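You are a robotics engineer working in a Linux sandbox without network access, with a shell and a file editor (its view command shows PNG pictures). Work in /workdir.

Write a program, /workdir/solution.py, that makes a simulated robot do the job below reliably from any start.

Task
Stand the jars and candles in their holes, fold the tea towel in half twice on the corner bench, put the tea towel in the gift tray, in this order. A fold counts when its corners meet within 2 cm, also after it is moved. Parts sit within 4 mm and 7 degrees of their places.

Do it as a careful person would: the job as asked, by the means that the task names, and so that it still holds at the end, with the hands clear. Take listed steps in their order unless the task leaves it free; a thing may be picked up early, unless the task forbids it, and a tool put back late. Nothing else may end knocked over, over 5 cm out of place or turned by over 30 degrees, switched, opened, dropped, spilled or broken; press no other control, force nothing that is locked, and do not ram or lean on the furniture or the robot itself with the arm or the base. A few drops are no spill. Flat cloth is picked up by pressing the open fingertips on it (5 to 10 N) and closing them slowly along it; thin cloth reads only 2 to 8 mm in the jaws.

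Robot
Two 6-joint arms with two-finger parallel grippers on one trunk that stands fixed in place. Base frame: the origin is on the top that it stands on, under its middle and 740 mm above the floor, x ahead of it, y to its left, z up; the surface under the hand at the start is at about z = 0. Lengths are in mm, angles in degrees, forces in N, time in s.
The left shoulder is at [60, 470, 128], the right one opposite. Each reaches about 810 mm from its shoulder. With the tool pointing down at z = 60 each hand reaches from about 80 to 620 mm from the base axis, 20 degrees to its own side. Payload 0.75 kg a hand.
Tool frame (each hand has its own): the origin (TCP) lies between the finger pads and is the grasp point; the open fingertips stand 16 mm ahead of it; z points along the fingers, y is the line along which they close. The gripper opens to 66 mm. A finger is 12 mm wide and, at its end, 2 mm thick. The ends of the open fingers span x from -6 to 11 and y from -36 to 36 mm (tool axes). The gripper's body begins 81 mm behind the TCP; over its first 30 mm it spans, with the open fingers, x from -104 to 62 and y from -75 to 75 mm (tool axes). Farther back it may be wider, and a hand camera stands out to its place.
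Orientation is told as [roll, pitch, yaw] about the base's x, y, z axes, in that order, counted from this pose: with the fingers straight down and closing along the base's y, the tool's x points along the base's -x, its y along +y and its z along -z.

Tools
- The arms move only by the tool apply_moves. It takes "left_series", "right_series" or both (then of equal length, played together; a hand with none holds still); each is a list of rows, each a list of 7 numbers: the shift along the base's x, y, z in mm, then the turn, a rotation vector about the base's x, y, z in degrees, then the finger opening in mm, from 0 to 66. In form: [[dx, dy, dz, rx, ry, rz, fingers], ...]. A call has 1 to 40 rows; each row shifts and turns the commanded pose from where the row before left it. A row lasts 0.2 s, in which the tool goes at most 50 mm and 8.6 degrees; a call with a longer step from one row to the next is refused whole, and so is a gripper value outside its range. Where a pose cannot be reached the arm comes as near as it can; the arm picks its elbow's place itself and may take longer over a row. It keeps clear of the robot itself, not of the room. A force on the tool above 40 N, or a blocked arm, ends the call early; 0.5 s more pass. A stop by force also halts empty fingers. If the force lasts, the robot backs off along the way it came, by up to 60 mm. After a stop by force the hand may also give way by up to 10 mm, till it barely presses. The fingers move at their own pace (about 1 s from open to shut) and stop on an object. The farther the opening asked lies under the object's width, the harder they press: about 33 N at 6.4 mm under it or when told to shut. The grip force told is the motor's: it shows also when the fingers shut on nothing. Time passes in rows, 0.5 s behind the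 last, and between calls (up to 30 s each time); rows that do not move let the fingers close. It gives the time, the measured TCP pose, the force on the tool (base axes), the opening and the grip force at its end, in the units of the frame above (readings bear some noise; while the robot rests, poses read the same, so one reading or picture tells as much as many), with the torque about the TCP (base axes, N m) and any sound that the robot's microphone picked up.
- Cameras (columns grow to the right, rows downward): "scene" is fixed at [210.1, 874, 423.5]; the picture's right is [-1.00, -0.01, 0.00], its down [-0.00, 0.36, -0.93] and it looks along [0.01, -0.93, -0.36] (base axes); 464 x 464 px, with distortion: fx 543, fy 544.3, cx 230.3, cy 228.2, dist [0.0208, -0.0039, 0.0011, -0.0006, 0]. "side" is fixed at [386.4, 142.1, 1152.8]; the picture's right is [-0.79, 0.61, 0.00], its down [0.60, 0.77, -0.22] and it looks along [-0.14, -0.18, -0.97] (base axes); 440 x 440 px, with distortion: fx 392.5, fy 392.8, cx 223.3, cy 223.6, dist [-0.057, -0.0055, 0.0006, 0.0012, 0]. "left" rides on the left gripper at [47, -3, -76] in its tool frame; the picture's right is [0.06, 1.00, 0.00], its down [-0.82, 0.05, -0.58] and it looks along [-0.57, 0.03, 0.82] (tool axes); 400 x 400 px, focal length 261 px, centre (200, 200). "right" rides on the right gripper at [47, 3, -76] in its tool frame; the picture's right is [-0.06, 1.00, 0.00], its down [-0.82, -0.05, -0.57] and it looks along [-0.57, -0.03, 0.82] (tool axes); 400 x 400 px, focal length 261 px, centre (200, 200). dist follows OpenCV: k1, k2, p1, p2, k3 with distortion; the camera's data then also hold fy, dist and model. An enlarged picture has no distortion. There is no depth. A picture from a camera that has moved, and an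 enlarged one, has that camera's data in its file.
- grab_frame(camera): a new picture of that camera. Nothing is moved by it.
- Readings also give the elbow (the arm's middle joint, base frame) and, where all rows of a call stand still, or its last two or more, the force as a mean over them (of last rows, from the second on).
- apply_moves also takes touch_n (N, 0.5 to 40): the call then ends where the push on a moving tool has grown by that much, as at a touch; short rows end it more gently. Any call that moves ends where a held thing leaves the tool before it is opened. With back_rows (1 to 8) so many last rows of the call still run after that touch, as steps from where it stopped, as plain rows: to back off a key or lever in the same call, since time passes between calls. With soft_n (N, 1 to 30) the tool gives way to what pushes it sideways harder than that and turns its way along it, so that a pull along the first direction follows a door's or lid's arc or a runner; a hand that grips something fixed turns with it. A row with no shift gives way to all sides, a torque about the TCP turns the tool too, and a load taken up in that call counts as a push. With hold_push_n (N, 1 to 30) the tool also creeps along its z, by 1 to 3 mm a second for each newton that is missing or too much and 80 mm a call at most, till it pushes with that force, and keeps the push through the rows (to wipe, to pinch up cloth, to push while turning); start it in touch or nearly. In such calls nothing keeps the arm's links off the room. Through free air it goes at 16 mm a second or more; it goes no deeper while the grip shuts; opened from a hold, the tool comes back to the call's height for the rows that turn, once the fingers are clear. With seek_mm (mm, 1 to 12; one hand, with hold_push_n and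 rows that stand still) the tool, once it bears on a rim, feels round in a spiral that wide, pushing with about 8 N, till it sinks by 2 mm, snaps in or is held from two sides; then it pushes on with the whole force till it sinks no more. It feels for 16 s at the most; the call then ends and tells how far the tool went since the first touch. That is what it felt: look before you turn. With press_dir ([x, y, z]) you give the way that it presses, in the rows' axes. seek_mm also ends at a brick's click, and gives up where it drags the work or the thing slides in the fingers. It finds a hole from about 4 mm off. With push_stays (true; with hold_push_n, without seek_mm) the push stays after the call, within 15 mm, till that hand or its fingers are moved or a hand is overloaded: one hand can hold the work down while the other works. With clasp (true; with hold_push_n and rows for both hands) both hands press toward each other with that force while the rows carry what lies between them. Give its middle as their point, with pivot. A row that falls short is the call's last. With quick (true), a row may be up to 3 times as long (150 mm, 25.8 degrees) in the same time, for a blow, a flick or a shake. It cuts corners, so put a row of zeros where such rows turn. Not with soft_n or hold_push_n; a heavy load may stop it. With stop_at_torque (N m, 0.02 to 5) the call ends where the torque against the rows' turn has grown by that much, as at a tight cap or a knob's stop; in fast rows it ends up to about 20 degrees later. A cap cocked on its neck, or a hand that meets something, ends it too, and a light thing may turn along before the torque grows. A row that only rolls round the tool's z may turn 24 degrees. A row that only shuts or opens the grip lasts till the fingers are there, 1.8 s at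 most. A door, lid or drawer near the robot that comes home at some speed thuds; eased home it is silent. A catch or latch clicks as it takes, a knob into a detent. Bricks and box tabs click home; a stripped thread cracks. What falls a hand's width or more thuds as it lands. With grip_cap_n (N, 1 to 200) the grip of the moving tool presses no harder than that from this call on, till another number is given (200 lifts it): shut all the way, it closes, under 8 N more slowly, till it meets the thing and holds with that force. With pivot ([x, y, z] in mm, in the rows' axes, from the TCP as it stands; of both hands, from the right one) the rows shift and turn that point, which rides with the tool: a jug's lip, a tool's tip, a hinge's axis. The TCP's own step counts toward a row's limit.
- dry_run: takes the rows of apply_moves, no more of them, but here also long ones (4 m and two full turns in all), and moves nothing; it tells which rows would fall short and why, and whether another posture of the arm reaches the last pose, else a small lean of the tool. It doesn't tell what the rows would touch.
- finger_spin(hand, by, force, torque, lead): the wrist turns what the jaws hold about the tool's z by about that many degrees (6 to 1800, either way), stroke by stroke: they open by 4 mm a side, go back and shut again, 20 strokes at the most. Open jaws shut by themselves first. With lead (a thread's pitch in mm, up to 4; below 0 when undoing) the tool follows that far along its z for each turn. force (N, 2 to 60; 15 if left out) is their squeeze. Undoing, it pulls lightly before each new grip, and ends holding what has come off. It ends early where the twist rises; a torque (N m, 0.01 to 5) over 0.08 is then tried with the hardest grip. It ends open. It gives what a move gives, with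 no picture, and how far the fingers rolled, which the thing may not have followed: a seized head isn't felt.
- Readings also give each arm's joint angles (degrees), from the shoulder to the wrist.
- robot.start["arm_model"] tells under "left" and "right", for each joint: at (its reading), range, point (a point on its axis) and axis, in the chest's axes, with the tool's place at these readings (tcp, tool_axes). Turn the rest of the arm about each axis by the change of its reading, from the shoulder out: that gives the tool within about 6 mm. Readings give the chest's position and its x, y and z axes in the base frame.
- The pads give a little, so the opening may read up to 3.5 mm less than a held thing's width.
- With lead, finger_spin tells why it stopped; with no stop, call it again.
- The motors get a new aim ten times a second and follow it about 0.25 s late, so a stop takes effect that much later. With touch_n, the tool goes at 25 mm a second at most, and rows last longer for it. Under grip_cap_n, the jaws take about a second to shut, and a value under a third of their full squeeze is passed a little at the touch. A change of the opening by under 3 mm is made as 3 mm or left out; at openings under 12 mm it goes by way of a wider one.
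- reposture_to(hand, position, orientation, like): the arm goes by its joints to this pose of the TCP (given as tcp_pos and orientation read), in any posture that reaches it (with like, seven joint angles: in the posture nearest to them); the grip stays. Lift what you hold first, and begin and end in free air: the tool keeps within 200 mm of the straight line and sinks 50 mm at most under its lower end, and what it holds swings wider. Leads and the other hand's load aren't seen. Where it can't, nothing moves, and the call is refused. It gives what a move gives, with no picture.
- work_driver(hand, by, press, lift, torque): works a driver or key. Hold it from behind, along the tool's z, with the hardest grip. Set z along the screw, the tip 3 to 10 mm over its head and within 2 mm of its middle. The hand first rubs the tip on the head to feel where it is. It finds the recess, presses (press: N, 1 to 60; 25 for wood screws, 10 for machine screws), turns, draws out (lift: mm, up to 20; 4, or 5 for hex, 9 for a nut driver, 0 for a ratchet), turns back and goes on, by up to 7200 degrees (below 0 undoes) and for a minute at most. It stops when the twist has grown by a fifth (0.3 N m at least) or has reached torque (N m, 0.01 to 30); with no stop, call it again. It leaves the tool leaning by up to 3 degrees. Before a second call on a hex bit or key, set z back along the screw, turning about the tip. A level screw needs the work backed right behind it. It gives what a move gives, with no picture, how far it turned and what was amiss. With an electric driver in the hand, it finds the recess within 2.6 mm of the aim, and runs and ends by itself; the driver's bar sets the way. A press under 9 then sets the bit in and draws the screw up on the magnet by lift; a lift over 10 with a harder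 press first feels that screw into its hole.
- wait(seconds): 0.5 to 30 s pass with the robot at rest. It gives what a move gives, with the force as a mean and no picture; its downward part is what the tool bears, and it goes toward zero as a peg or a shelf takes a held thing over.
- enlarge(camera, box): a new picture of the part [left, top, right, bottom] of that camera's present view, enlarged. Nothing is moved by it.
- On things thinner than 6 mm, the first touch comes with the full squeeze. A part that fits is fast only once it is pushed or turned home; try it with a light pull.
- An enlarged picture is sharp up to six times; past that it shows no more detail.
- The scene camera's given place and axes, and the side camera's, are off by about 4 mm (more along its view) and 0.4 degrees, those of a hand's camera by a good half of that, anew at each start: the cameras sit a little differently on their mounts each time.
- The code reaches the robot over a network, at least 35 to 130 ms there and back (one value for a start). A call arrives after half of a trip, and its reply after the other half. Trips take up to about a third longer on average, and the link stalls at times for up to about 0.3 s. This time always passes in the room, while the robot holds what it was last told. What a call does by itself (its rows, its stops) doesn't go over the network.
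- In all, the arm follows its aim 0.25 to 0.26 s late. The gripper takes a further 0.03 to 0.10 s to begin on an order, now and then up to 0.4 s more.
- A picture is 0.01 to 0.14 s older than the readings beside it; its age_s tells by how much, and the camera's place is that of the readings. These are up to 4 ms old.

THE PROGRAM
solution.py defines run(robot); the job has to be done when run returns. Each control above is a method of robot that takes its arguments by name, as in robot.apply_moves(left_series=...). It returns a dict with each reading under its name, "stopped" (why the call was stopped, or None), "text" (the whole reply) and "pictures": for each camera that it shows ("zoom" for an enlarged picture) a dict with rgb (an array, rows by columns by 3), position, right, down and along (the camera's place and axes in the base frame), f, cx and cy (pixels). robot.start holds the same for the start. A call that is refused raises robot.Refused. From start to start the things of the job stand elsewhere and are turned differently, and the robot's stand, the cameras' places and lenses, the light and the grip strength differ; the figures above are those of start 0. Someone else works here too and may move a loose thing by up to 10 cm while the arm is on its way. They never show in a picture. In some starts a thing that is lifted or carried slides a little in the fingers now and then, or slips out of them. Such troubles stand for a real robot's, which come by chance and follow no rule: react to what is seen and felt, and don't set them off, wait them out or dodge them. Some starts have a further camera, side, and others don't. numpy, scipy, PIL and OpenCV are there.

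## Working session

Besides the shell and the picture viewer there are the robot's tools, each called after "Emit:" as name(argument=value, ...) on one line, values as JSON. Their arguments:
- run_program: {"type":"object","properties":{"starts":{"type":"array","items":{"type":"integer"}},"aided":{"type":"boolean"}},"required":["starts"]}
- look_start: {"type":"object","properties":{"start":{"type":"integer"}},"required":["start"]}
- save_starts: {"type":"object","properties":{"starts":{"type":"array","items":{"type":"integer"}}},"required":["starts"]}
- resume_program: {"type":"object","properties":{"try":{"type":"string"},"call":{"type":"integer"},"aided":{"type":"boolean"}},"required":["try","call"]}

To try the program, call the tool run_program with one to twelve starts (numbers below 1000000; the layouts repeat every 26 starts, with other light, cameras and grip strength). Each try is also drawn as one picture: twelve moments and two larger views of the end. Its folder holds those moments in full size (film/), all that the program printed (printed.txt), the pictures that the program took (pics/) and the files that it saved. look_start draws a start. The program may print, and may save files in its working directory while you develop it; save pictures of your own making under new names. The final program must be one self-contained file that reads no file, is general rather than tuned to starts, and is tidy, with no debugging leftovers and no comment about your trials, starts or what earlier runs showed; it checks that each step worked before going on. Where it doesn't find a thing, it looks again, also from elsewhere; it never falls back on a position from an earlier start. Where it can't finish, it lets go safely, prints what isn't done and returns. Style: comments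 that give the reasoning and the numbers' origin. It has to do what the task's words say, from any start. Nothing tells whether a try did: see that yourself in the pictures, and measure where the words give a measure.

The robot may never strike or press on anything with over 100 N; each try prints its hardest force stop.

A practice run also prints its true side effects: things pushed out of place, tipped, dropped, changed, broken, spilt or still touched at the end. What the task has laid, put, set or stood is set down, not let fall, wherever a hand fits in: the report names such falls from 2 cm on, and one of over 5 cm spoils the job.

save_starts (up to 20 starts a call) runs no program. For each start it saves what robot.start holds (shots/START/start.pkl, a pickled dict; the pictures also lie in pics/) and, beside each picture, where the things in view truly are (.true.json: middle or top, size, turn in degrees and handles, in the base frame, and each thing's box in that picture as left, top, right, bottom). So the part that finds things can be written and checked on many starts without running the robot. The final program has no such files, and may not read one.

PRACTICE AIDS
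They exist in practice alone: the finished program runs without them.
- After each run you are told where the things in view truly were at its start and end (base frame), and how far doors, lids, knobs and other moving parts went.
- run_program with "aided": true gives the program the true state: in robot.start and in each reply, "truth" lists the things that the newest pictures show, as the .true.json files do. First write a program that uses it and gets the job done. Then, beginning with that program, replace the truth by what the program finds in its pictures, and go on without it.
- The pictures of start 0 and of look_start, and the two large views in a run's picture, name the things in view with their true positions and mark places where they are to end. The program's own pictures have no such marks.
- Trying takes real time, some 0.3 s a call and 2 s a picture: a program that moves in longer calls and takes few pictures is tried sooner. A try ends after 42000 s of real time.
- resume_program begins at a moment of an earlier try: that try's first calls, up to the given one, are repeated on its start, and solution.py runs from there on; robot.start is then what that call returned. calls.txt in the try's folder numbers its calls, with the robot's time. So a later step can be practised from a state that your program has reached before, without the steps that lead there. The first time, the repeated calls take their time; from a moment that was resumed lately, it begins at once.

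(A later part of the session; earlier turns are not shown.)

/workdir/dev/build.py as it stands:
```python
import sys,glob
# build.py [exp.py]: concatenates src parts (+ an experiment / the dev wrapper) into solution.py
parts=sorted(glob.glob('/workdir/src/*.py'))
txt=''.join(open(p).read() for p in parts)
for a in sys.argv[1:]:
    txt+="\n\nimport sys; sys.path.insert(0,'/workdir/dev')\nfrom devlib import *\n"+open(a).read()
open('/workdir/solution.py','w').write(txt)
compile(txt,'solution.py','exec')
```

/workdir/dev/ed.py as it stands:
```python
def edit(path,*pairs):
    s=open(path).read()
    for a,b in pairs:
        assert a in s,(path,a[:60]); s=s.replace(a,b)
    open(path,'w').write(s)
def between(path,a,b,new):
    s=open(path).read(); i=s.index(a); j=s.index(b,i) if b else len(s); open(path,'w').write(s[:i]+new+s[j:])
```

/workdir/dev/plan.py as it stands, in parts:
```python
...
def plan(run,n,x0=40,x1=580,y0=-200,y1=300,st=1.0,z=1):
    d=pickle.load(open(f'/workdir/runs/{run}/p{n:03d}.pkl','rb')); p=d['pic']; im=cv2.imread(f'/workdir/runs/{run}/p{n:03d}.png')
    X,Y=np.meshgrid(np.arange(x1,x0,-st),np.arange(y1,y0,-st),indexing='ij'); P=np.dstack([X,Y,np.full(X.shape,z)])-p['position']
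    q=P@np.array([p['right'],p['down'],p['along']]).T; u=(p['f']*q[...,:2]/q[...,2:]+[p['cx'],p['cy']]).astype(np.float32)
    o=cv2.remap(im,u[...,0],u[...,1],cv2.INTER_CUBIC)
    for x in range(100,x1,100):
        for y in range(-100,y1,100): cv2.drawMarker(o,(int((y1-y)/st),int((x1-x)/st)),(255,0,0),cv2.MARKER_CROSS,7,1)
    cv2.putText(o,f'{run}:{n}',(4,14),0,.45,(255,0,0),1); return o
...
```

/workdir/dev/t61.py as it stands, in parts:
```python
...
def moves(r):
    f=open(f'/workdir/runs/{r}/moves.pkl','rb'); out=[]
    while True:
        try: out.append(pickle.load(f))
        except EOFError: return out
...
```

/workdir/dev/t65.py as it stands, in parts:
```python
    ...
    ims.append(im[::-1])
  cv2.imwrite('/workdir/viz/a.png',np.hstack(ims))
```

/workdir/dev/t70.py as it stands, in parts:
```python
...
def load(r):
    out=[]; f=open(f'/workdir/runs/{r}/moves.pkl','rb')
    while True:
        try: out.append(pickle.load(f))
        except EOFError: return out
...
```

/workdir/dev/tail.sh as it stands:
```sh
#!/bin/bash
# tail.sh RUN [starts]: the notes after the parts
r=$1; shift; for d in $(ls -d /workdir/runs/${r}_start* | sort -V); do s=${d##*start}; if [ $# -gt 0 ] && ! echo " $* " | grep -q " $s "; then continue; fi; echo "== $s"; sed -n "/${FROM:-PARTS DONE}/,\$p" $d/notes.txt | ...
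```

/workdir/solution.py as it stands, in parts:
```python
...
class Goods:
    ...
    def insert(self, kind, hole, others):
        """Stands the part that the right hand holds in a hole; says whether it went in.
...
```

Emit:
run_program(starts=[3,10,16,19,24,11], aided=true)

```text
start 3: the program crashed; ended at 75 s after 35 calls; force stops 0; side effects: none; picture: runs/094_start3/film.png
truly, at the start (base frame, mm): gift tray middle [389.0, -252.0, 12.0], turned -177.0 degrees; jam jar middle [246.0, 367.0, 33.0], turned -112.0 degrees; jam jar middle [315.0, 356.0, 33.0], turned -85.0 degrees; jam jar middle [380.0, 349.0, 33.0], turned 136.0 degrees; beeswax candle middle [409.0, 283.0, 41.0], turned -6.0 degrees; beeswax candle middle [296.0, 307.0, 41.0], turned 82.0 degrees; beeswax candle middle [365.0, 292.0, 41.0], turned 23.0 degrees; tea towel middle [388.0, -16.0, 22.0], its own corners [[412.0, 101.0, 2.0], [337.0, -28.0, 1.0], [403.0, -121.0, 7.0], [478.0, 27.0, 1.0]], 24% lying open; corner bench top [300.0, -22.0, 0.0], turned -90.0 degrees; gift tray top [386.0, -195.0, 6.0], turned -177.0 degrees; plywood goods board middle [318.0, 325.0, 5.0], turned -85.0 degrees; green t-shirt middle [378.0, 510.0, 35.0], its own corners (two of the hem, then the upper outer ends) [[281.0, 489.0, 2.0], [371.0, 475.0, 1.0], [450.0, 439.0, 1.0], [344.0, 608.0, 1.0]], the middle of its top edge [476.0, 549.0, 8.0], 22% lying open
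truly, at the end (base frame, mm): gift tray middle [357.0, -357.0, 12.0], turned -176.0 degrees; jam jar middle [246.0, 367.0, 33.0], turned -112.0 degrees; jam jar middle [315.0, 356.0, 33.0], turned -85.0 degrees; jam jar middle [380.0, 349.0, 33.0], turned 136.0 degrees; beeswax candle middle [409.0, 283.0, 41.0], turned -6.0 degrees; beeswax candle middle [296.0, 307.0, 41.0], turned 82.0 degrees; beeswax candle middle [365.0, 292.0, 41.0], turned 23.0 degrees; tea towel middle [388.0, -16.0, 20.0], its own corners [[412.0, 101.0, 2.0], [337.0, -28.0, 1.0], [378.0, -147.0, 1.0], [478.0, 27.0, 1.0]], 24% lying open; corner bench top [300.0, -22.0, 0.0], turned -90.0 degrees; gift tray top [354.0, -300.0, 6.0], turned -176.0 degrees; plywood goods board middle [318.0, 325.0, 5.0], turned -85.0 degrees; green t-shirt middle [378.0, 510.0, 35.0], its own corners (two of the hem, then the upper outer ends) [[281.0, 489.0, 2.0], [371.0, 475.0, 1.0], [450.0, 439.0, 1.0], [344.0, 608.0, 1.0]], the middle of its top edge [476.0, 549.0, 8.0], 22% lying open
Traceback (most recent call last):
  File "solution.py", line 2582, in run
    make_room(b,e,min(-200,t.site.board_edge-420)); note('LANE',t.site.lane())
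    ~~~~~~~~~^^^^^^^^^^^^^^^^^^^^^^^^^^^^^^^^^^^^^
  File "solution.py", line 1021, in make_room
    pull_tray(body, eyes, cost)
    ~~~~~~~~~^^^^^^^^^^^^^^^^^^
  File "solution.py", line 1007, in pull_tray
    locate_tray(body, eyes)
    ~~~~~~~~~~~^^^^^^^^^^^^
  File "solution.py", line 2580, in locate_tray
    def locate_tray(*a): lt(*a); note('AT',e.tray.pose,[(x['centre'],x['yaw']) for x in S.thing('gift tray')])
                                                         ~^^^^^^^^^^
KeyError: 'centre'

start 10: the program crashed; ended at 66 s after 33 calls; force stops 0; side effects: none; picture: runs/094_start10/film.png
truly, at the start (base frame, mm): gift tray middle [358.0, -174.0, 12.0], turned 144.0 degrees; jam jar middle [310.0, 367.0, 33.0], turned -83.0 degrees; jam jar middle [384.0, 376.0, 33.0], turned -83.0 degrees; jam jar middle [458.0, 396.0, 33.0], turned 84.0 degrees; beeswax candle middle [355.0, 316.0, 41.0], turned -87.0 degrees; beeswax candle middle [416.0, 328.0, 41.0], turned 104.0 degrees; beeswax candle middle [496.0, 300.0, 41.0], turned 111.0 degrees; tea towel middle [421.0, 91.0, 24.0], its own corners [[440.0, 201.0, 1.0], [372.0, 74.0, 3.0], [413.0, -22.0, 1.0], [511.0, 130.0, 22.0]], 18% lying open; corner bench top [350.0, 28.0, 0.0], turned -90.0 degrees; gift tray top [391.0, -128.0, 6.0], turned 144.0 degrees; plywood goods board middle [388.0, 344.0, 5.0], turned -83.0 degrees
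truly, at the end (base frame, mm): gift tray middle [316.0, -326.0, 12.0], turned 144.0 degrees; jam jar middle [310.0, 367.0, 33.0], turned -83.0 degrees; jam jar middle [384.0, 376.0, 33.0], turned -83.0 degrees; jam jar middle [458.0, 396.0, 33.0], turned 84.0 degrees; beeswax candle middle [355.0, 316.0, 41.0], turned -87.0 degrees; beeswax candle middle [416.0, 328.0, 41.0], turned 104.0 degrees; beeswax candle middle [496.0, 300.0, 41.0], turned 111.0 degrees; tea towel middle [421.0, 91.0, 24.0], its own corners [[440.0, 201.0, 1.0], [372.0, 74.0, 3.0], [413.0, -23.0, 1.0], [511.0, 130.0, 22.0]], 18% lying open; corner bench top [350.0, 28.0, 0.0], turned -90.0 degrees; gift tray top [350.0, -280.0, 6.0], turned 144.0 degrees; plywood goods board middle [388.0, 344.0, 5.0], turned -83.0 degrees; green t-shirt middle [428.0, 560.0, 35.0], its own corners (two of the hem, then the upper outer ends) [[331.0, 539.0, 2.0], [421.0, 525.0, 1.0], [500.0, 489.0, 1.0], [394.0, 658.0, 1.0]], the middle of its top edge [526.0, 599.0, 8.0], 22% lying open
Traceback (most recent call last):
  File "solution.py", line 2582, in run
    make_room(b,e,min(-200,t.site.board_edge-420)); note('LANE',t.site.lane())
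    ~~~~~~~~~^^^^^^^^^^^^^^^^^^^^^^^^^^^^^^^^^^^^^
  File "solution.py", line 1021, in make_room
    pull_tray(body, eyes, cost)
    ~~~~~~~~~^^^^^^^^^^^^^^^^^^
  File "solution.py", line 1007, in pull_tray
    locate_tray(body, eyes)
    ~~~~~~~~~~~^^^^^^^^^^^^
  File "solution.py", line 2580, in locate_tray
    def locate_tray(*a): lt(*a); note('AT',e.tray.pose,[(x['centre'],x['yaw']) for x in S.thing('gift tray')])
                                                         ~^^^^^^^^^^
KeyError: 'centre'

start 16: the program crashed; ended at 66 s after 33 calls; force stops 0; side effects: none; picture: runs/094_start16/film.png
truly, at the start (base frame, mm): gift tray middle [321.0, -162.0, 12.0], turned -94.0 degrees; jam jar middle [277.0, 342.0, 33.0], turned 0.0 degrees; jam jar middle [330.0, 344.0, 33.0], turned -90.0 degrees; jam jar middle [419.0, 352.0, 33.0], turned 56.0 degrees; beeswax candle middle [288.0, 282.0, 41.0], turned -113.0 degrees; beeswax candle middle [347.0, 260.0, 41.0], turned 5.0 degrees; beeswax candle middle [461.0, 228.0, 35.0], turned 69.0 degrees; tea towel middle [380.0, -6.0, 30.0], its own corners [[411.0, 95.0, 2.0], [327.0, -15.0, 1.0], [387.0, -140.0, 25.0], [457.0, 54.0, 1.0]], 22% lying open; corner bench top [300.0, -22.0, 0.0], turned -90.0 degrees; gift tray top [264.0, -158.0, 6.0], turned -94.0 degrees; plywood goods board middle [330.0, 312.0, 5.0], turned -90.0 degrees; green t-shirt middle [379.0, 510.0, 35.0], its own corners (two of the hem, then the upper outer ends) [[281.0, 488.0, 2.0], [371.0, 475.0, 1.0], [450.0, 439.0, 1.0], [344.0, 608.0, 1.0]], the middle of its top edge [476.0, 549.0, 8.0], 22% lying open
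truly, at the end (base frame, mm): gift tray middle [459.0, -213.0, 12.0], turned -92.0 degrees; jam jar middle [277.0, 342.0, 33.0], turned 0.0 degrees; jam jar middle [330.0, 344.0, 33.0], turned -90.0 degrees; jam jar middle [419.0, 352.0, 33.0], turned 56.0 degrees; beeswax candle middle [288.0, 282.0, 41.0], turned -113.0 degrees; beeswax candle middle [347.0, 260.0, 41.0], turned 5.0 degrees; beeswax candle middle [461.0, 228.0, 35.0], turned 69.0 degrees; tea towel middle [404.0, -15.0, 20.0], its own corners [[400.0, 95.0, 2.0], [328.0, -14.0, 2.0], [457.0, -152.0, 7.0], [457.0, 54.0, 3.0]], 28% lying open; corner bench top [300.0, -22.0, 0.0], turned -90.0 degrees; gift tray top [402.0, -210.0, 6.0], turned -92.0 degrees; plywood goods board middle [330.0, 312.0, 5.0], turned -90.0 degrees; green t-shirt middle [379.0, 510.0, 35.0], its own corners (two of the hem, then the upper outer ends) [[281.0, 488.0, 2.0], [371.0, 475.0, 1.0], [450.0, 439.0, 1.0], [344.0, 608.0, 1.0]], the middle of its top edge [476.0, 549.0, 8.0], 22% lying open
Traceback (most recent call last):
  File "solution.py", line 2582, in run
    make_room(b,e,min(-200,t.site.board_edge-420)); note('LANE',t.site.lane())
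    ~~~~~~~~~^^^^^^^^^^^^^^^^^^^^^^^^^^^^^^^^^^^^^
  File "solution.py", line 1021, in make_room
    pull_tray(body, eyes, cost)
    ~~~~~~~~~^^^^^^^^^^^^^^^^^^
  File "solution.py", line 1007, in pull_tray
    locate_tray(body, eyes)
    ~~~~~~~~~~~^^^^^^^^^^^^
  File "solution.py", line 2580, in locate_tray
    def locate_tray(*a): lt(*a); note('AT',e.tray.pose,[(x['centre'],x['yaw']) for x in S.thing('gift tray')])
                                                         ~^^^^^^^^^^
KeyError: 'centre'

start 19: the program crashed; ended at 66 s after 33 calls; force stops 0; side effects: none; picture: runs/094_start19/film.png
truly, at the start (base frame, mm): gift tray middle [347.0, -229.0, 12.0], turned 180.0 degrees; jam jar middle [306.0, 294.0, 33.0], turned -90.0 degrees; jam jar middle [380.0, 294.0, 33.0], turned -90.0 degrees; jam jar middle [464.0, 311.0, 33.0], turned 8.0 degrees; beeswax candle middle [442.0, 234.0, 41.0], turned -165.0 degrees; beeswax candle middle [380.0, 226.0, 41.0], turned -90.0 degrees; beeswax candle middle [362.0, 172.0, 35.0], turned -15.0 degrees; tea towel middle [430.0, 12.0, 24.0], its own corners [[448.0, 119.0, 1.0], [377.0, -6.0, 1.0], [421.0, -116.0, 7.0], [485.0, 68.0, 2.0]], 21% lying open; corner bench top [350.0, -72.0, 0.0], turned -90.0 degrees; gift tray top [347.0, -172.0, 6.0], turned 180.0 degrees; plywood goods board middle [380.0, 262.0, 5.0], turned -90.0 degrees; green t-shirt middle [428.0, 460.0, 35.0], its own corners (two of the hem, then the upper outer ends) [[331.0, 439.0, 2.0], [421.0, 425.0, 1.0], [500.0, 389.0, 1.0], [394.0, 558.0, 1.0]], the middle of its top edge [526.0, 499.0, 8.0], 22% lying open
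truly, at the end (base frame, mm): gift tray middle [325.0, -366.0, 12.0], turned -180.0 degrees; jam jar middle [306.0, 294.0, 33.0], turned -90.0 degrees; jam jar middle [380.0, 294.0, 33.0], turned -90.0 degrees; jam jar middle [464.0, 311.0, 33.0], turned 8.0 degrees; beeswax candle middle [442.0, 234.0, 41.0], turned -165.0 degrees; beeswax candle middle [380.0, 226.0, 41.0], turned -90.0 degrees; beeswax candle middle [362.0, 172.0, 35.0], turned -15.0 degrees; tea towel middle [430.0, 11.0, 22.0], its own corners [[448.0, 119.0, 1.0], [377.0, -6.0, 1.0], [406.0, -114.0, 1.0], [485.0, 68.0, 2.0]], 21% lying open; corner bench top [350.0, -72.0, 0.0], turned -90.0 degrees; gift tray top [324.0, -309.0, 6.0], turned -180.0 degrees; plywood goods board middle [380.0, 262.0, 5.0], turned -90.0 degrees; green t-shirt middle [428.0, 460.0, 35.0], its own corners (two of the hem, then the upper outer ends) [[331.0, 439.0, 2.0], [421.0, 425.0, 1.0], [500.0, 389.0, 1.0], [394.0, 558.0, 1.0]], the middle of its top edge [526.0, 499.0, 8.0], 22% lying open
Traceback (most recent call last):
  File "solution.py", line 2582, in run
    make_room(b,e,min(-200,t.site.board_edge-420)); note('LANE',t.site.lane())
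    ~~~~~~~~~^^^^^^^^^^^^^^^^^^^^^^^^^^^^^^^^^^^^^
  File "solution.py", line 1021, in make_room
    pull_tray(body, eyes, cost)
    ~~~~~~~~~^^^^^^^^^^^^^^^^^^
  File "solution.py", line 1007, in pull_tray
    locate_tray(body, eyes)
    ~~~~~~~~~~~^^^^^^^^^^^^
  File "solution.py", line 2580, in locate_tray
    def locate_tray(*a): lt(*a); note('AT',e.tray.pose,[(x['centre'],x['yaw']) for x in S.thing('gift tray')])
                                                         ~^^^^^^^^^^
KeyError: 'centre'

start 24: the program crashed; ended at 68 s after 35 calls; force stops 0; side effects: none; picture: runs/094_start24/film.png
truly, at the start (base frame, mm): gift tray middle [325.0, -204.0, 12.0], turned -122.0 degrees; jam jar middle [256.0, 344.0, 33.0], turned -90.0 degrees; jam jar middle [366.0, 283.0, 33.0], turned 83.0 degrees; jam jar middle [318.0, 339.0, 33.0], turned 87.0 degrees; beeswax candle middle [253.0, 258.0, 41.0], turned -178.0 degrees; beeswax candle middle [465.0, 238.0, 35.0], turned -145.0 degrees; beeswax candle middle [296.0, 281.0, 41.0], turned -100.0 degrees; tea towel middle [357.0, 26.0, 22.0], its own corners [[370.0, 144.0, 2.0], [300.0, 11.0, 1.0], [355.0, -52.0, 1.0], [417.0, 96.0, 1.0]], 22% lying open; corner bench top [300.0, -22.0, 0.0], turned -90.0 degrees; gift tray top [277.0, -174.0, 6.0], turned -122.0 degrees; plywood goods board middle [330.0, 312.0, 5.0], turned -90.0 degrees; green t-shirt middle [379.0, 510.0, 35.0], its own corners (two of the hem, then the upper outer ends) [[281.0, 488.0, 2.0], [371.0, 475.0, 1.0], [450.0, 439.0, 1.0], [344.0, 608.0, 1.0]], the middle of its top edge [476.0, 549.0, 8.0], 22% lying open
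truly, at the end (base frame, mm): gift tray middle [422.0, -320.0, 12.0], turned -120.0 degrees; jam jar middle [256.0, 344.0, 33.0], turned -90.0 degrees; jam jar middle [366.0, 283.0, 33.0], turned 83.0 degrees; jam jar middle [318.0, 339.0, 33.0], turned 87.0 degrees; beeswax candle middle [253.0, 258.0, 41.0], turned -178.0 degrees; beeswax candle middle [465.0, 238.0, 35.0], turned -145.0 degrees; beeswax candle middle [296.0, 281.0, 41.0], turned -100.0 degrees; tea towel middle [357.0, 26.0, 22.0], its own corners [[370.0, 144.0, 2.0], [300.0, 11.0, 1.0], [355.0, -52.0, 1.0], [417.0, 96.0, 1.0]], 22% lying open; corner bench top [300.0, -22.0, 0.0], turned -90.0 degrees; gift tray top [373.0, -291.0, 6.0], turned -120.0 degrees; plywood goods board middle [330.0, 312.0, 5.0], turned -90.0 degrees; green t-shirt middle [379.0, 510.0, 35.0], its own corners (two of the hem, then the upper outer ends) [[281.0, 488.0, 2.0], [371.0, 475.0, 1.0], [450.0, 439.0, 1.0], [344.0, 608.0, 1.0]], the middle of its top edge [476.0, 549.0, 8.0], 22% lying open
Traceback (most recent call last):
  File "solution.py", line 2582, in run
    make_room(b,e,min(-200,t.site.board_edge-420)); note('LANE',t.site.lane())
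    ~~~~~~~~~^^^^^^^^^^^^^^^^^^^^^^^^^^^^^^^^^^^^^
  File "solution.py", line 1021, in make_room
    pull_tray(body, eyes, cost)
    ~~~~~~~~~^^^^^^^^^^^^^^^^^^
  File "solution.py", line 1007, in pull_tray
    locate_tray(body, eyes)
    ~~~~~~~~~~~^^^^^^^^^^^^
  File "solution.py", line 2580, in locate_tray
    def locate_tray(*a): lt(*a); note('AT',e.tray.pose,[(x['centre'],x['yaw']) for x in S.thing('gift tray')])
                                                         ~^^^^^^^^^^
KeyError: 'centre'

start 11: the program crashed; ended at 66 s after 33 calls; force stops 0; side effects: none; picture: runs/094_start11/film.png
truly, at the start (base frame, mm): gift tray middle [280.0, -196.0, 12.0], turned 94.0 degrees; jam jar middle [324.0, 343.0, 33.0], turned -112.0 degrees; jam jar middle [383.0, 365.0, 33.0], turned -84.0 degrees; jam jar middle [456.0, 373.0, 33.0], turned -84.0 degrees; beeswax candle middle [316.0, 289.0, 41.0], turned -84.0 degrees; beeswax candle middle [420.0, 282.0, 41.0], turned -140.0 degrees; beeswax candle middle [474.0, 321.0, 41.0], turned -114.0 degrees; tea towel middle [446.0, 49.0, 22.0], its own corners [[461.0, 158.0, 1.0], [396.0, 45.0, 1.0], [433.0, -62.0, 1.0], [525.0, 94.0, 2.0]], 21% lying open; corner bench top [350.0, 28.0, 0.0], turned -90.0 degrees; gift tray top [337.0, -193.0, 6.0], turned 94.0 degrees; plywood goods board middle [386.0, 333.0, 5.0], turned -84.0 degrees
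truly, at the end (base frame, mm): gift tray middle [334.0, -344.0, 12.0], turned 93.0 degrees; jam jar middle [324.0, 343.0, 33.0], turned -112.0 degrees; jam jar middle [383.0, 365.0, 33.0], turned -84.0 degrees; jam jar middle [456.0, 373.0, 33.0], turned -84.0 degrees; beeswax candle middle [316.0, 289.0, 41.0], turned -84.0 degrees; beeswax candle middle [420.0, 282.0, 41.0], turned -140.0 degrees; beeswax candle middle [474.0, 321.0, 41.0], turned -114.0 degrees; tea towel middle [446.0, 49.0, 22.0], its own corners [[461.0, 158.0, 1.0], [396.0, 45.0, 1.0], [414.0, -67.0, 1.0], [525.0, 94.0, 2.0]], 21% lying open; corner bench top [350.0, 28.0, 0.0], turned -90.0 degrees; gift tray top [391.0, -341.0, 6.0], turned 93.0 degrees; plywood goods board middle [386.0, 333.0, 5.0], turned -84.0 degrees; green t-shirt middle [428.0, 560.0, 35.0], its own corners (two of the hem, then the upper outer ends) [[331.0, 539.0, 2.0], [421.0, 525.0, 1.0], [500.0, 489.0, 1.0], [394.0, 658.0, 1.0]], the middle of its top edge [526.0, 599.0, 8.0], 22% lying open
Traceback (most recent call last):
  File "solution.py", line 2582, in run
    make_room(b,e,min(-200,t.site.board_edge-420)); note('LANE',t.site.lane())
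    ~~~~~~~~~^^^^^^^^^^^^^^^^^^^^^^^^^^^^^^^^^^^^^
  File "solution.py", line 1021, in make_room
    pull_tray(body, eyes, cost)
    ~~~~~~~~~^^^^^^^^^^^^^^^^^^
  File "solution.py", line 1007, in pull_tray
    locate_tray(body, eyes)
    ~~~~~~~~~~~^^^^^^^^^^^^
  File "solution.py", line 2580, in locate_tray
    def locate_tray(*a): lt(*a); note('AT',e.tray.pose,[(x['centre'],x['yaw']) for x in S.thing('gift tray')])
                                                         ~^^^^^^^^^^
KeyError: 'centre'
```

```bash
cd /workdir && FROM=LANE W=150 dev/tail.sh 094
```

```text
== 3
#26 t57 LANE (array([320.,  76.,   0.]), 2.0, np.float64(34.78167171564326))
#26 t57 HOME [ 385.  -252.6  183. ] 240.0
== 10
#26 t51 LANE (array([320., 136.,   0.]), 4.0, np.float64(-14.949804480864174))
#26 t51 HOME [ 356.8 -174.4  144.4] 250.0
== 11
#26 t50 LANE (array([320.,  96.,   0.]), 0.0, np.float64(16.453639617677908))
#26 t50 HOME [ 281.5 -195.6   93.3] 248.0
== 16
#26 t51 LANE (array([320.,  88.,   0.]), -4.0, np.float64(-16.908822394921856))
#26 t51 HOME [ 316.6 -162.1  265.9] 196.0
== 19
#26 t50 LANE (array([320.,  36.,   0.]), -2.0, np.float64(-32.46146284665332))
#26 t50 HOME [ 348.2 -228.6  179.6] 128.0
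== 24
#26 t51 LANE (array([320.,  92.,   0.]), -8.0, np.float64(-15.036517812494921))
#26 t51 HOME [ 323.3 -204.4  237.9] 206.0
```

```bash
cd /workdir
python3 - <<'EOF'
import sys; sys.path.insert(0,'/workdir/dev')
from ed import *
edit('dev/build.py',("open('/workdir/solution.py','w')","""if len(sys.argv)>1: txt+='''
_run=run
def run(robot):
    try: _run(robot)
    except Exception:
        import traceback; open('notes.txt','a').write('CRASH '+traceback.format_exc()[-900:]); print('crash')
'''
open('/workdir/solution.py','w')"""))
import glob,pickle
for s in (3,16,24):
    out=[]
    for f in sorted(glob.glob(f'/workdir/runs/093_start{s}/p[0-9]*.pkl')):
        d=pickle.load(open(f,'rb'))
        for t in d['truth']:
            if t['name'] in('jam jar','beeswax candle') and t.get('tilt',0)>45: out.append((int(f[-7:-4]),d['kw']['camera'][0])); last=t
    print(s,out,last)
EOF
cat src/30_picture.py | sed -n 1,150p
```

```text
3 [(46, 'r'), (47, 'l'), (48, 'l'), (49, 'r'), (50, 'l'), (51, 'l'), (52, 'l'), (53, 'r'), (54, 'r'), (55, 'r'), (56, 'r'), (57, 'r'), (58, 'r'), (59, 'l'), (60, 'l'), (61, 'l'), (62, 'l'), (63, 'r'), (64, 'r'), (65, 'r'), (66, 'r'), (67, 'r'), (68, 'r'), (69, 'l'), (70, 'l'), (71, 'l'), (72, 'l'), (73, 'r'), (74, 'r'), (75, 'r'), (76, 'r'), (77, 'r'), (78, 'r'), (79, 'l'), (80, 'l'), (81, 'l'), (82, 'l'), (83, 'r'), (84, 'r'), (85, 'r'), (86, 'r'), (87, 'r'), (88, 'r'), (89, 'l'), (90, 'l'), (91, 'l'), (92, 'l'), (93, 'l'), (94, 'l'), (95, 'r'), (96, 'r'), (97, 'r'), (98, 'l'), (99, 'l'), (100, 'l'), (101, 'l'), (102, 'l'), (103, 'l'), (104, 'r'), (105, 'r'), (106, 'r'), (107, 'l'), (108, 'r'), (109, 'l'), (110, 'r'), (111, 'l'), (112, 'r'), (113, 'l'), (114, 'r'), (115, 'l'), (116, 'r'), (117, 'l'), (118, 'r'), (119, 'l'), (120, 'r'), (121,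 'l'), (122, 'r'), (123, 'l'), (124, 'r'), (125, 'l'), (126, 'r'), (127, 'l'), (128, 'l'), (129, 'l'), (130, 'l'), (131, 'l'), (132, 'r')] {'name': 'jam jar', 'centre': [234.0, -25.0, 18.0], 'size': [38.0, 38.0, 54.0], 'yaw': -70.0, 'tilt': 90, 'foot_top_z': [-5.0, 42.0]}
16 [(79, 'r'), (80, 'l'), (81, 'l'), (82, 'r'), (83, 'l'), (84, 'l'), (85, 'l'), (86, 'r'), (87, 'r'), (88, 'r'), (89, 'r'), (90, 'r'), (91, 'r'), (92, 'l'), (93, 'l'), (94, 'l'), (95, 'l'), (96, 'r'), (97, 'r'), (98, 'r'), (99, 'r'), (100, 'r'), (101, 'r'), (102, 'l'), (103, 'l'), (104, 'l'), (105, 'l'), (106, 'l'), (107, 'l'), (108, 'r'), (109, 'r'), (110, 'r'), (111, 'l'), (112, 'l'), (113, 'l'), (114, 'l'), (115, 'l'), (116, 'l'), (117, 'r'), (118, 'r'), (119, 'r'), (120, 'l'), (121, 'r'), (122, 'l'), (123, 'r'), (124, 'l'), (125, 'r'), (126, 'l'), (127, 'r'), (128, 'l'), (129, 'r'), (130, 'l'), (131, 'r'), (132, 'l'), (133, 'r'), (134, 'l'), (135, 'r'), (136, 'l'), (137, 'r'), (138, 'l'), (139, 'r'), (140, 'l'), (141, 'r'), (142, 'l'), (143, 'r'), (144, 'l'), (145, 'r'), (146, 'l'), (147, 'r'), (148, 'l'), (149, 'r'), (150, 'l'), (151, 'r'), (152, 'l'), (153, 'r'), (154, 'l'), (155, 'r'), (156, 'l'), (157, 'r'), (158, 'l'), (159, 'r'), (160, 'l'), (161, 'r'), (162, 'l'), (163, 'r'), (164, 'l'), (165, 'r'), (166, 'l'), (167, 'r')] {'name': 'jam jar', 'centre': [140.0, -29.0, 19.0], 'size': [38.0, 38.0, 54.0], 'yaw': -27.0, 'tilt': 90, 'foot_top_z': [-8.0, 46.0]}
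24 [(36, 'r'), (37, 'l'), (38, 'l'), (39, 'r'), (40, 'l'), (41, 'r'), (42, 'l'), (43, 'l'), (44, 'r'), (45, 'l'), (46, 'r'), (47, 'l'), (48, 'l'), (49, 'r'), (50, 'l'), (51, 'r'), (52, 'l'), (53, 'l'), (54, 'r'), (55, 'l'), (56, 'r'), (57, 'l'), (58, 'l'), (59, 'r'), (60, 'l'), (61, 'r'), (62, 'l'), (63, 'l'), (64, 'r'), (65, 'l'), (66, 'r'), (67, 'l'), (68, 'l'), (69, 'r'), (70, 'l'), (71, 'r'), (72, 'l'), (73, 'l'), (74, 'r'), (75, 'l'), (76, 'r'), (77, 'l'), (78, 'l'), (79, 'r'), (80, 'l'), (81, 'r'), (82, 'l'), (83, 'l'), (84, 'r'), (85, 'l'), (86, 'r'), (87, 'l'), (88, 'l'), (89, 'r'), (90, 'l'), (91, 'r'), (92, 'l'), (93, 'l'), (94, 'r'), (95, 'l'), (96, 'r'), (97, 'l'), (98, 'l'), (99, 'r'), (100, 'l'), (101, 'r'), (102, 'l'), (103, 'l'), (104, 'r'), (105, 'l'), (106, 'l'), (107, 'r'), (108, 'l'), (109, 'r'), (110, 'l'), (111, 'r'), (112, 'l'), (113, 'r'), (114, 'l'), (115, 'r'), (116, 'l'), (117, 'r'), (118, 'l'), (119, 'r'), (120, 'l'), (121, 'r'), (122, 'l'), (123, 'r'), (124, 'l'), (125, 'r'), (126, 'l'), (127, 'r'), (128, 'l'), (129, 'r'), (130, 'l'), (131, 'r'), (132, 'l'), (133, 'r'), (134, 'l'), (135, 'r'), (136, 'l'), (137, 'r'), (138, 'l'), (139, 'r'), (140, 'l'), (141, 'r'), (142, 'l'), (143, 'r'), (144, 'l'), (145, 'r')] {'name': 'jam jar', 'centre': [317.0, 232.0, 19.0], 'size': [38.0, 38.0, 54.0], 'yaw': 136.0, 'tilt': 90, 'foot_top_z': [-7.0, 45.0]}


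# ---------------------------------------------------------------- pictures

def blur(image, sigma):
    return cv2.GaussianBlur(image.astype(np.float32), (0, 0), sigma)


def sample(image, pixels, outside=0.0):
    """The image's values at the (column, row) pairs in `pixels`."""
    shape = pixels.shape[:-1]
    flat = np.nan_to_num(pixels.reshape(-1, 2), nan=-9.0)
    return ndimage.map_coordinates(image, flat.T[::-1], order=1, cval=outside, output=float).reshape(shape)


def disc(radius):
    return cv2.getStructuringElement(cv2.MORPH_ELLIPSE, (2 * int(radius) + 1,) * 2)


def grow(mask, radius):
    return cv2.dilate(mask.astype(np.uint8), disc(radius)) > 0


def shrink(mask, radius):
    return cv2.erode(mask.astype(np.uint8), disc(radius)) > 0


class Lens:
    """A pinhole camera; the columns of `axes` are its right, down and along."""

    def __init__(self, place, axes, focal, centre):
        self.place, self.axes, self.focal, self.centre = place, axes, focal, centre

    def moved(self, change):
        """This camera turned about itself by change[:3] and shifted by change[3:]."""
        return Lens(self.place + change[3:], turn(change[:3]) @ self.axes, self.focal, self.centre)

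    def pixels(self, points):
        seen = (points - self.place) @ self.axes
        depth = np.where(seen[..., 2:] > 1, seen[..., 2:], np.nan)
        return self.focal * seen[..., :2] / depth + self.centre

    def rays(self, pixels):
        flat = (np.asarray(pixels, float) - self.centre) / self.focal
        return np.concatenate([flat, np.ones_like(flat[..., :1])], -1) @ self.axes.T

    def on_level(self, pixels, height):
        """Where the pixels' rays meet the level plane at that height."""
        rays = self.rays(pixels)
        return self.place + rays * (height - self.place[2]) / np.minimum(rays[..., 2:], -1e-6)


class Plan:
    """A level grid over part of the bench: x runs along its columns, y along its rows."""

    def __init__(self, low, high, step):
        self.low, self.step = vec(low[:2]), step
        self.xy = np.dstack(np.meshgrid(np.arange(low[0], high[0], step), np.arange(low[1], high[1], step)))
        self.shape = self.xy.shape[:2]

    def points(self, height):
        return np.dstack([self.xy, np.full(self.shape, float(height))])

    def draw(self, lens, image, height):
        """A picture's channel as it would look from above if all lay at that height."""
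        at = np.nan_to_num(lens.pixels(self.points(height)), nan=-9.0).astype(np.float32)
        return cv2.remap(image.astype(np.float32), at[..., 0], at[..., 1], cv2.INTER_LINEAR)

    def cell(self, points):
        return (np.asarray(points)[..., :2] - self.low) / self.step

    def place(self, cells):
        return np.asarray(cells) * self.step + self.low


# One finger's outline as the hand camera sees it, in tool axes, with the jaws shut; measured
# in pictures: its flank, its end and its inner edge. The hull encloses all of it that shows.
FINGER_OUTLINE = np.array([[11.7, 4.0, 4.0], [8.8, 0.2, 16.0], [-1.4, 0.2, 16.0], [-9.0, 2.4, -4.0]])
FINGER_HULL = np.array([[10, -0.5, 17], [-2.5, -0.5, 17], [10, 3, 17], [-33, 7, -62], [22, 4, -30],
                        [23, 25, -30], [-33, 36, -62]], float)


class Picture:
    """A hand camera's picture with its true pose and its colours told apart.

    Colours are logarithms of channel ratios, counted from the bench's own tint, so that they
    depend neither on shade nor on the camera's colour cast. Measured this way, `warmth` (red to
    blue) is -0.1 on the towel's white, 0 on the bench, 0.2 on the board and 0.7 on the tray;
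    `yellow` (green to blue, less red to green) is 0 on all these, 0.5 on wax, over 0.7 on
    lids and below -0.5 on red."""

    def __init__(self, hand, rgb, lens, tool, opening, tint=None):
        self.hand, self.lens, self.tool = hand, lens, tool
        self.rgb = rgb.astype(np.float32)
        self.free = ~self.fingers(opening)
        log = np.log(blur(self.rgb, 0.9) + 3)
        ratios = np.dstack([log[..., 0] - log[..., 1], log[..., 1] - log[..., 2]])
        self.tint = self.bench_tint(ratios) if tint is None else tint
        red, green = np.moveaxis(ratios - self.tint, -1, 0).astype(np.float32)
        self.warmth, self.yellow, self.redness = red + green, green - red, red
        self.light = blur(self.rgb[..., :2].mean(2), 0.6)

    def fingers(self, opening):
        place, axes = self.tool
        mask = np.zeros(self.rgb.shape[:2], np.uint8)
        for side in (1, -1):
            corners = (FINGER_HULL + [0, opening / 2, 0]) * [1, side, 1]
            pixels = self.lens.pixels(corners @ axes.T + place)
            cv2.fillConvexPoly(mask, cv2.convexHull(np.round(pixels).astype(np.int32)), 1)
        return mask > 0

    def bench_tint(self, ratios):
        """The commonest pale, warm tint among the pixels that fall on the bench."""
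        rows, columns = np.indices(self.free.shape)
        spots = self.lens.on_level(np.dstack([columns, rows]), 0)
        use = self.free & (self.rgb.min(2) > 45) & (abs(spots[..., 0] - 280) < 300) & (abs(spots[..., 1]) < 560)
        counts, reds, greens = np.histogram2d(*ratios[use].T, bins=110, range=[[-0.2, 0.24], [-0.1, 0.34]])
        peak = np.unravel_index(blur(counts, 4).argmax(), counts.shape)
        return vec(reds[peak[0]], greens[peak[1]]) + 0.002

    @property
    def wood(self):
        return self.free & (self.warmth > 0.38) & (abs(self.yellow - 0.04) < 0.2) & (self.light > 12)

    @property
    def bench(self):
        return self.free & (abs(self.warmth - 0.02) < 0.07) & (abs(self.yellow) < 0.1) & (self.light > 35)

    @property
    def gold(self):
        # A lid's highlight runs over the red channel's range, and so looks less warm than it is.
        warm = (self.redness > -0.12) & (self.warmth > 0.5) | (self.rgb[..., 0] > 240)
        return (self.free | (self.light > 30)) & (self.yellow > 0.28) & warm

    @property
    def goldness(self):
        """Linear in the pixel's mix, like `woodiness`: 0 on bench and wood, above 0 on wax and lids."""
        red, green, blue = np.moveaxis(blur(self.rgb, 0.6), -1, 0)
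        excess = green - np.sqrt(red * blue) * np.exp((self.tint[1] - self.tint[0]) / 2)
        return np.clip(excess, 0, 25) * ((self.redness > -0.2) | (red > 240))

    @property
    def woodiness(self):
        """Linear in the pixel's mix, so that it places edges truly: 0 on the bench, however shaded."""
        return blur(self.rgb[..., 0] - self.rgb[..., 2] * np.exp(self.tint.sum()), 0.6)


def find_edges(image, pixels, normals, span, floor):
    """Along each normal, the offset within `span` pixels where the image rises most steeply."""
    offsets = np.arange(-span, span + 0.01, 0.25)
```

```bash
cd /workdir && cat > dev/crops.py <<'EOF'
# crops.py: enlarged crops round lying parts (by truth), best views first
import sys,glob,pickle,cv2,numpy as np
def crops(run,count=6,name=('jam jar','beeswax candle')):
    out=[]
    for f in sorted(glob.glob(f'/workdir/runs/{run}/p[0-9]*.pkl')):
        d=pickle.load(open(f,'rb')); c=d['pic']
        for t in d['truth'] or []:
            if t['name'] in name and t.get('tilt',0)>45:
                q=np.array([c['right'],c['down'],c['along']])@(np.array(t['centre'])-c['position']); u=c['f']*q[:2]/q[2]+[c['cx'],c['cy']]; r=c['f']*60/q[2]
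                if q[2]>0 and 40<u[0]<360 and 30<u[1]<250: out.append((-r,f,u,r))
    ims=[]
    for _,f,u,r in sorted(out,key=lambda e:e[0])[::max(len(out)//count,1)][:count]:
        im=cv2.imread(f[:-3]+'png'); k=110/r; im=cv2.warpAffine(im,np.array([[k,0,110-k*u[0]],[0,k,110-k*u[1]]]),(220,220),flags=cv2.INTER_CUBIC); cv2.putText(im,f[-7:-4],(3,13),0,.45,(0,255,255),1); ims.append(im)
    return np.hstack(ims+[np.zeros((220,220,3),np.uint8)]*(count-len(ims)))
cv2.imwrite('/workdir/viz/a.png',np.vstack([crops(r) for r in sys.argv[1:]]))
EOF
python3 dev/crops.py 093_start3 093_start16 093_start24; for s in 3 16 24; do grep -n -B2 -A1 "held thing left" runs/093_start$s/log.txt | head -4 | cut -c1-220; done
```

```text
120-#119 t=181.5 apply left_s=1 l [130.3, 94.7, 38.5] [-0.9, -0.7, -80.4] F[0.2, -1.3, 10.2] o36.1 g22.7
121-#120 t=183.4 apply left_s=5 l [130.0, 95.0, 112.8] [-1.1, -0.5, -80.6] F[-0.2, 0.3, -0.8] o0.0 g17.9
122:   TEXT ['stopped in row 5 (left hand): the held thing left the tool; the commanded pose is now the measured one']
123-#121 t=185.1 apply right_=5 r [389.1, -346.1, 223.3] [-0.5, 15.5, 21.4] F[-5.6, -2.0, -3.2] o66.0 g0.2
244-#241 t=382.2 apply right_=5 r [168.7, 47.6, 113.5] [0.2, -1.2, 79.7] F[-0.4, 2.3, -3.5] o36.0 g24.5
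245-#242 t=384.2 apply right_=19 r [234.6, 20.1, 166.5] [-0.8, 0.9, 57.3] F[3.2, 6.7, 2.6] o0.0 g17.7
246:   TEXT ['heard: thud', 'stopped in row 5 (right hand): the held thing left the tool; the commanded pose is now the measured one']
247-#243 t=386.4 apply right_=8 r [401.2, -167.5, 238.6] [-4.9, 15.1, 77.7] F[1.0, 0.4, -2.5] o65.5 g0.1
99-#98 t=166.2 apply left_s=5 l [365.7, 283.2, 116.2] [-0.9, 0.4, -31.3] F[-0.1, -1.2, -4.0] o36.8 g33.3
100-#99 t=168.9 apply left_s=12 l [236.7, 80.3, 167.8] [-1.2, 0.1, -67.0] F[0.4, 0.6, -0.2] o0.0 g25.2
101:   TEXT ['heard: thud', 'stopped in row 8 (left hand): the held thing left the tool; the commanded pose is now the measured one']
102-#100 t=171.1 apply right_=8 r [396.9, -253.1, 222.9] [-0.9, 16.3, 52.0] F[-6.6, -4.4, -3.5] o65.5 g0.1
```

View /workdir/viz/a.png

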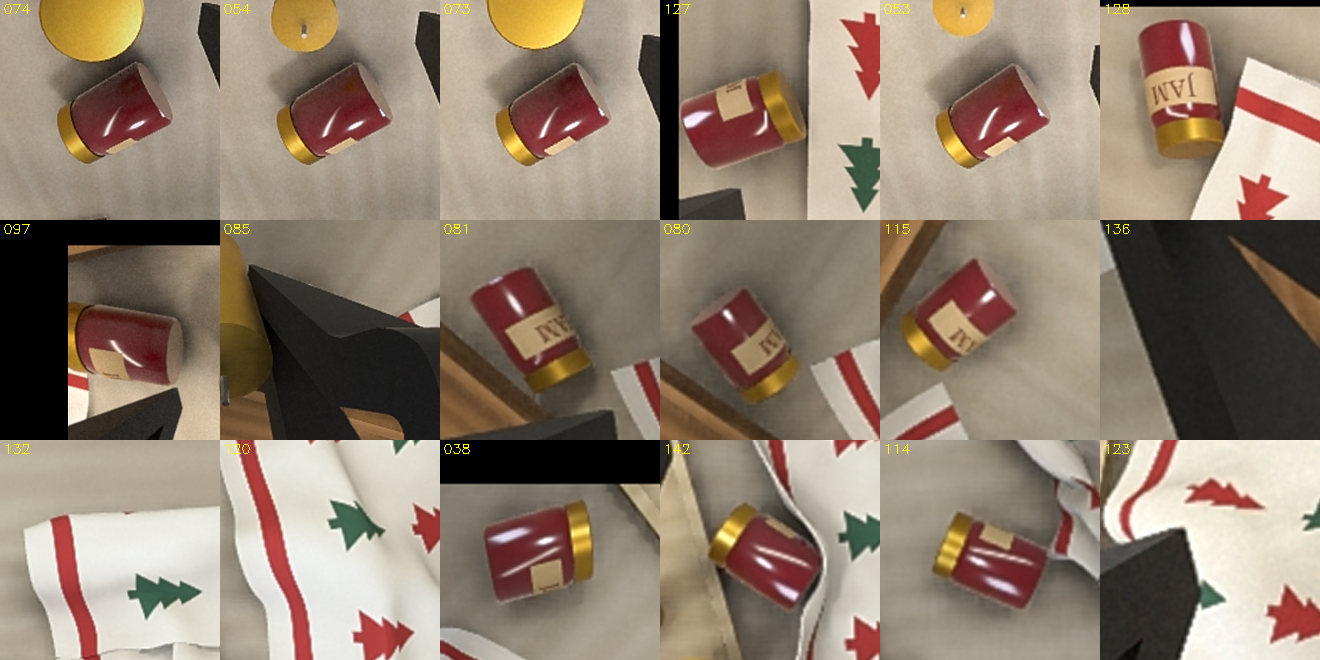

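```bash
cd /workdir && cat > dev/slips.py <<'EOF'
import sys,glob,pickle,numpy as np,os
def load(d):
    out=[]; f=open(d+'/moves.pkl','rb')
    while True:
        try: out.append(pickle.load(f))
        except EOFError: return out
for d in sorted(glob.glob('/workdir/runs/*_start*')):
    if not os.path.exists(d+'/moves.pkl') or d.split('/')[-1]<(sys.argv[1] if len(sys.argv)>1 else '0'): continue
    M=load(d); picks=0; held={'left':None,'right':None}; ev=[]; total=0
    for name,kw,r in M:
        for h in held:
            o,g=r[h+'_opening'],r[h+'_grasp_force']; has=g>5 and 17<o<40
            if has and held[h] is None: held[h]=(r['clock'],o); picks+=1
            elif not has and held[h]:
                total+=r['clock']-held[h][0]
                if o<15: ev.append(f"pick{picks} {h[0]} {'jar' if held[h][1]>30 else 'can'} t{r['clock']:.0f}(+{r['clock']-held[h][0]:.0f}) z{r[h+'_tcp_pos'][2]:.0f}")
                held[h]=None
    if picks>2: print(d.split('/')[-1],picks,'%.0fs'%total,ev)
EOF
python3 dev/slips.py
```

```text
029_start2 10 263s []
029_start21 11 233s []
029_start6 14 476s []
029_start9 12 144s []
030_start9 21 250s []
031_start9 6 78s []
032_start9 14 177s []
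033_start18 13 162s ['pick4 r jar t140(+2) z117']
033_start2 14 185s ['pick5 l jar t182(+2) z118']
033_start21 12 159s []
033_start6 12 164s []
088_start10 12 171s []
088_start15 14 175s ['pick4 r jar t165(+2) z119']
088_start19 12 143s []
088_start24 12 164s []
088_start7 12 155s []
089_start10 12 149s []
089_start15 12 164s []
089_start19 13 166s []
089_start24 12 170s []
089_start3 13 247s []
089_start7 12 156s []
093_start10 12 193s []
093_start15 13 169s ['pick9 l jar t316(+2) z121']
093_start16 12 150s ['pick8 r jar t384(+4) z166']
093_start19 12 143s []
093_start24 4 45s ['pick3 l jar t169(+4) z168']
093_start3 12 142s ['pick4 l jar t183(+2) z113']
093_start7 12 155s []
```

```bash
cd /workdir && sed -n 150,212p src/30_picture.py; sed -n 1,58p src/45_eyes.py
```

```text
    offsets = np.arange(-span, span + 0.01, 0.25)
    line = pixels[:, None] + offsets[:, None] * normals[:, None]
    rise = (sample(image, line + 0.8 * normals[:, None], np.nan)
            - sample(image, line - 0.8 * normals[:, None], np.nan))
    best = np.nan_to_num(rise, nan=-1e9).argmax(1)
    steepest = rise[np.arange(len(best)), best]
    return offsets[best], (steepest > floor) & (best > 0) & (best < len(offsets) - 1) & ~np.isnan(rise).any(1)


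def fit_edges(outline, measure, start, spread, spans):
    """Fits a model's parameters so that its outline lies on the picture's edges.

    outline(x) gives the outline's pixels and those of points just beside them, along the
    outline and across it; measure(pixels, normals, span) gives offsets and their validity;
    `spread` is how far each parameter may be expected from `start`.
    Gives the parameters, their information matrix and which points lie on an edge."""
    x = vec(start)
    for span in spans:
        pixels, along, across = outline(x)
        normals = (along - pixels)[:, ::-1] * [1, -1]
        normals /= np.linalg.norm(normals, axis=1, keepdims=True) + 1e-9
        normals *= np.sign(((across - pixels) * normals).sum(1))[:, None]
        offsets, valid = measure(pixels, normals, span)
        edges = (pixels + offsets[:, None] * normals)[valid]

        def misfit(x):
            return np.nan_to_num(((outline(x)[0][valid] - edges) * normals[valid]).sum(1))

        scale = max(0.5, span / 5)
        for _ in range(4):
            error = misfit(x)
            slopes = np.array([misfit(x + d) - error for d in np.diag(np.full(len(x), 1e-2))]).T / 1e-2
            weighted = slopes.T / (scale ** 2 + error ** 2)
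            information = weighted @ slopes
            prior = np.diag(1 / vec(spread) ** 2)
            x = x - np.linalg.solve(information + prior, weighted @ error + prior @ (x - start))
    valid[valid] = abs(misfit(x)) < 1.0
    return x, information, valid


def camera_offset(picture):
    """How far the camera sits from its told place on the hand (tool axes), from the open fingers."""
    place, axes = picture.tool
    points, along, across = [], [], []
    for side in (1, -1):
        corners = (FINGER_OUTLINE + [0, 33, 0]) * [1, side, 1]
        for a, b, outward in zip(corners, corners[1:], ([0, 0, 1], [0, -side, 0], [0, -side, 0])):
            for share in np.linspace(0.15, 0.85, 12):
                points.append(a + share * (b - a))
                along.append(unit(b - a))
                across.append(outward)
    points, along, across = (np.array(v) @ axes.T for v in (points, along, across))
    points = points + place

    def outline(offset):
        lens = picture.lens.moved(vec(0, 0, 0, axes @ offset))
        return lens.pixels(points), lens.pixels(points + along), lens.pixels(points + across)

    # The fingers are dark and without colour: all else is brighter in at least one channel.
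    bright = np.minimum(blur(picture.rgb.max(2), 0.6), 130)
    offset, _, on_edge = fit_edges(outline, lambda *at: find_edges(bright, *at, floor=8),
                                   np.zeros(3), [3, 3, 3], (16, 10, 5, 3))
    return offset, on_edge.mean()


# ---------------------------------------------------------------- the hand cameras

CAMERA_PLACE = {LEFT: vec(47, -3, -76), RIGHT: vec(47, 3, -76)}
# The middle of what the open fingers leave clear in a hand camera's picture, in tool axes.
CLEAR_VIEW = unit(vec(-0.38, 0, 0.92))


def looking_at(hand, eye, target, facing):
    """The tool pose with the camera at `eye` and `target` in clear view, its far side toward `facing`."""
    axes = tool_axes(facing)
    now, wanted = axes @ CLEAR_VIEW, unit(target - eye)
    axes = turn(unit(np.cross(now, wanted)) * np.degrees(np.arccos(np.clip(now @ wanted, -1, 1)))) @ axes
    return eye - axes @ CAMERA_PLACE[hand], axes


class Eyes:
    """Takes the hand cameras' pictures, and keeps the tray and the arms' errors up to date by them."""

    def __init__(self, body):
        self.body, self.robot = body, body.robot
        self.survey = Survey(body)
        self.mount, self.room, self.tint = {}, {}, dict.fromkeys(HANDS)
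        for hand in HANDS:
            shot = self.robot.start["pictures"][hand]
            told = Rotation.from_matrix(np.array([shot["right"], shot["down"], shot["along"]]).T).as_matrix()
            self.mount[hand] = [CAMERA_PLACE[hand].copy(), body.arm[hand].read_axes.T @ told]
            picture = self.picture(hand, shot)
            self.measure_mount(picture)
            clear = np.pad(~picture.fingers(66), 1)
            self.room[hand] = (ndimage.distance_transform_edt(clear) - ndimage.distance_transform_edt(~clear))[1:-1, 1:-1]

    @property
    def tray(self):
        return self.survey.tray

    def measure_mount(self, picture):
        offset, share = camera_offset(picture)
        if share > 0.7:
            self.mount[picture.hand][0] += offset
        return share > 0.7

    def lens(self, hand, tool, shot):
        (place, axes), (mount_place, mount_axes) = tool, self.mount[hand]
        return Lens(place + axes @ mount_place, axes @ mount_axes, shot["f"], vec(shot["cx"], shot["cy"]))

    def picture(self, hand, shot):
        arm = self.body.arm[hand]
        picture = Picture(hand, shot["rgb"], self.lens(hand, arm.pose, shot), arm.pose, arm.opening, self.tint[hand])
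        picture.shot, picture.read_pose = shot, (arm.read_place, arm.read_axes)
        return picture

    def refresh(self, picture):
        picture.tool = self.body.arm[picture.hand].bias.true_pose(*picture.read_pose)
        picture.lens = self.lens(picture.hand, picture.tool, picture.shot)

    def look(self, hand, points=None, margin=0.0):
```

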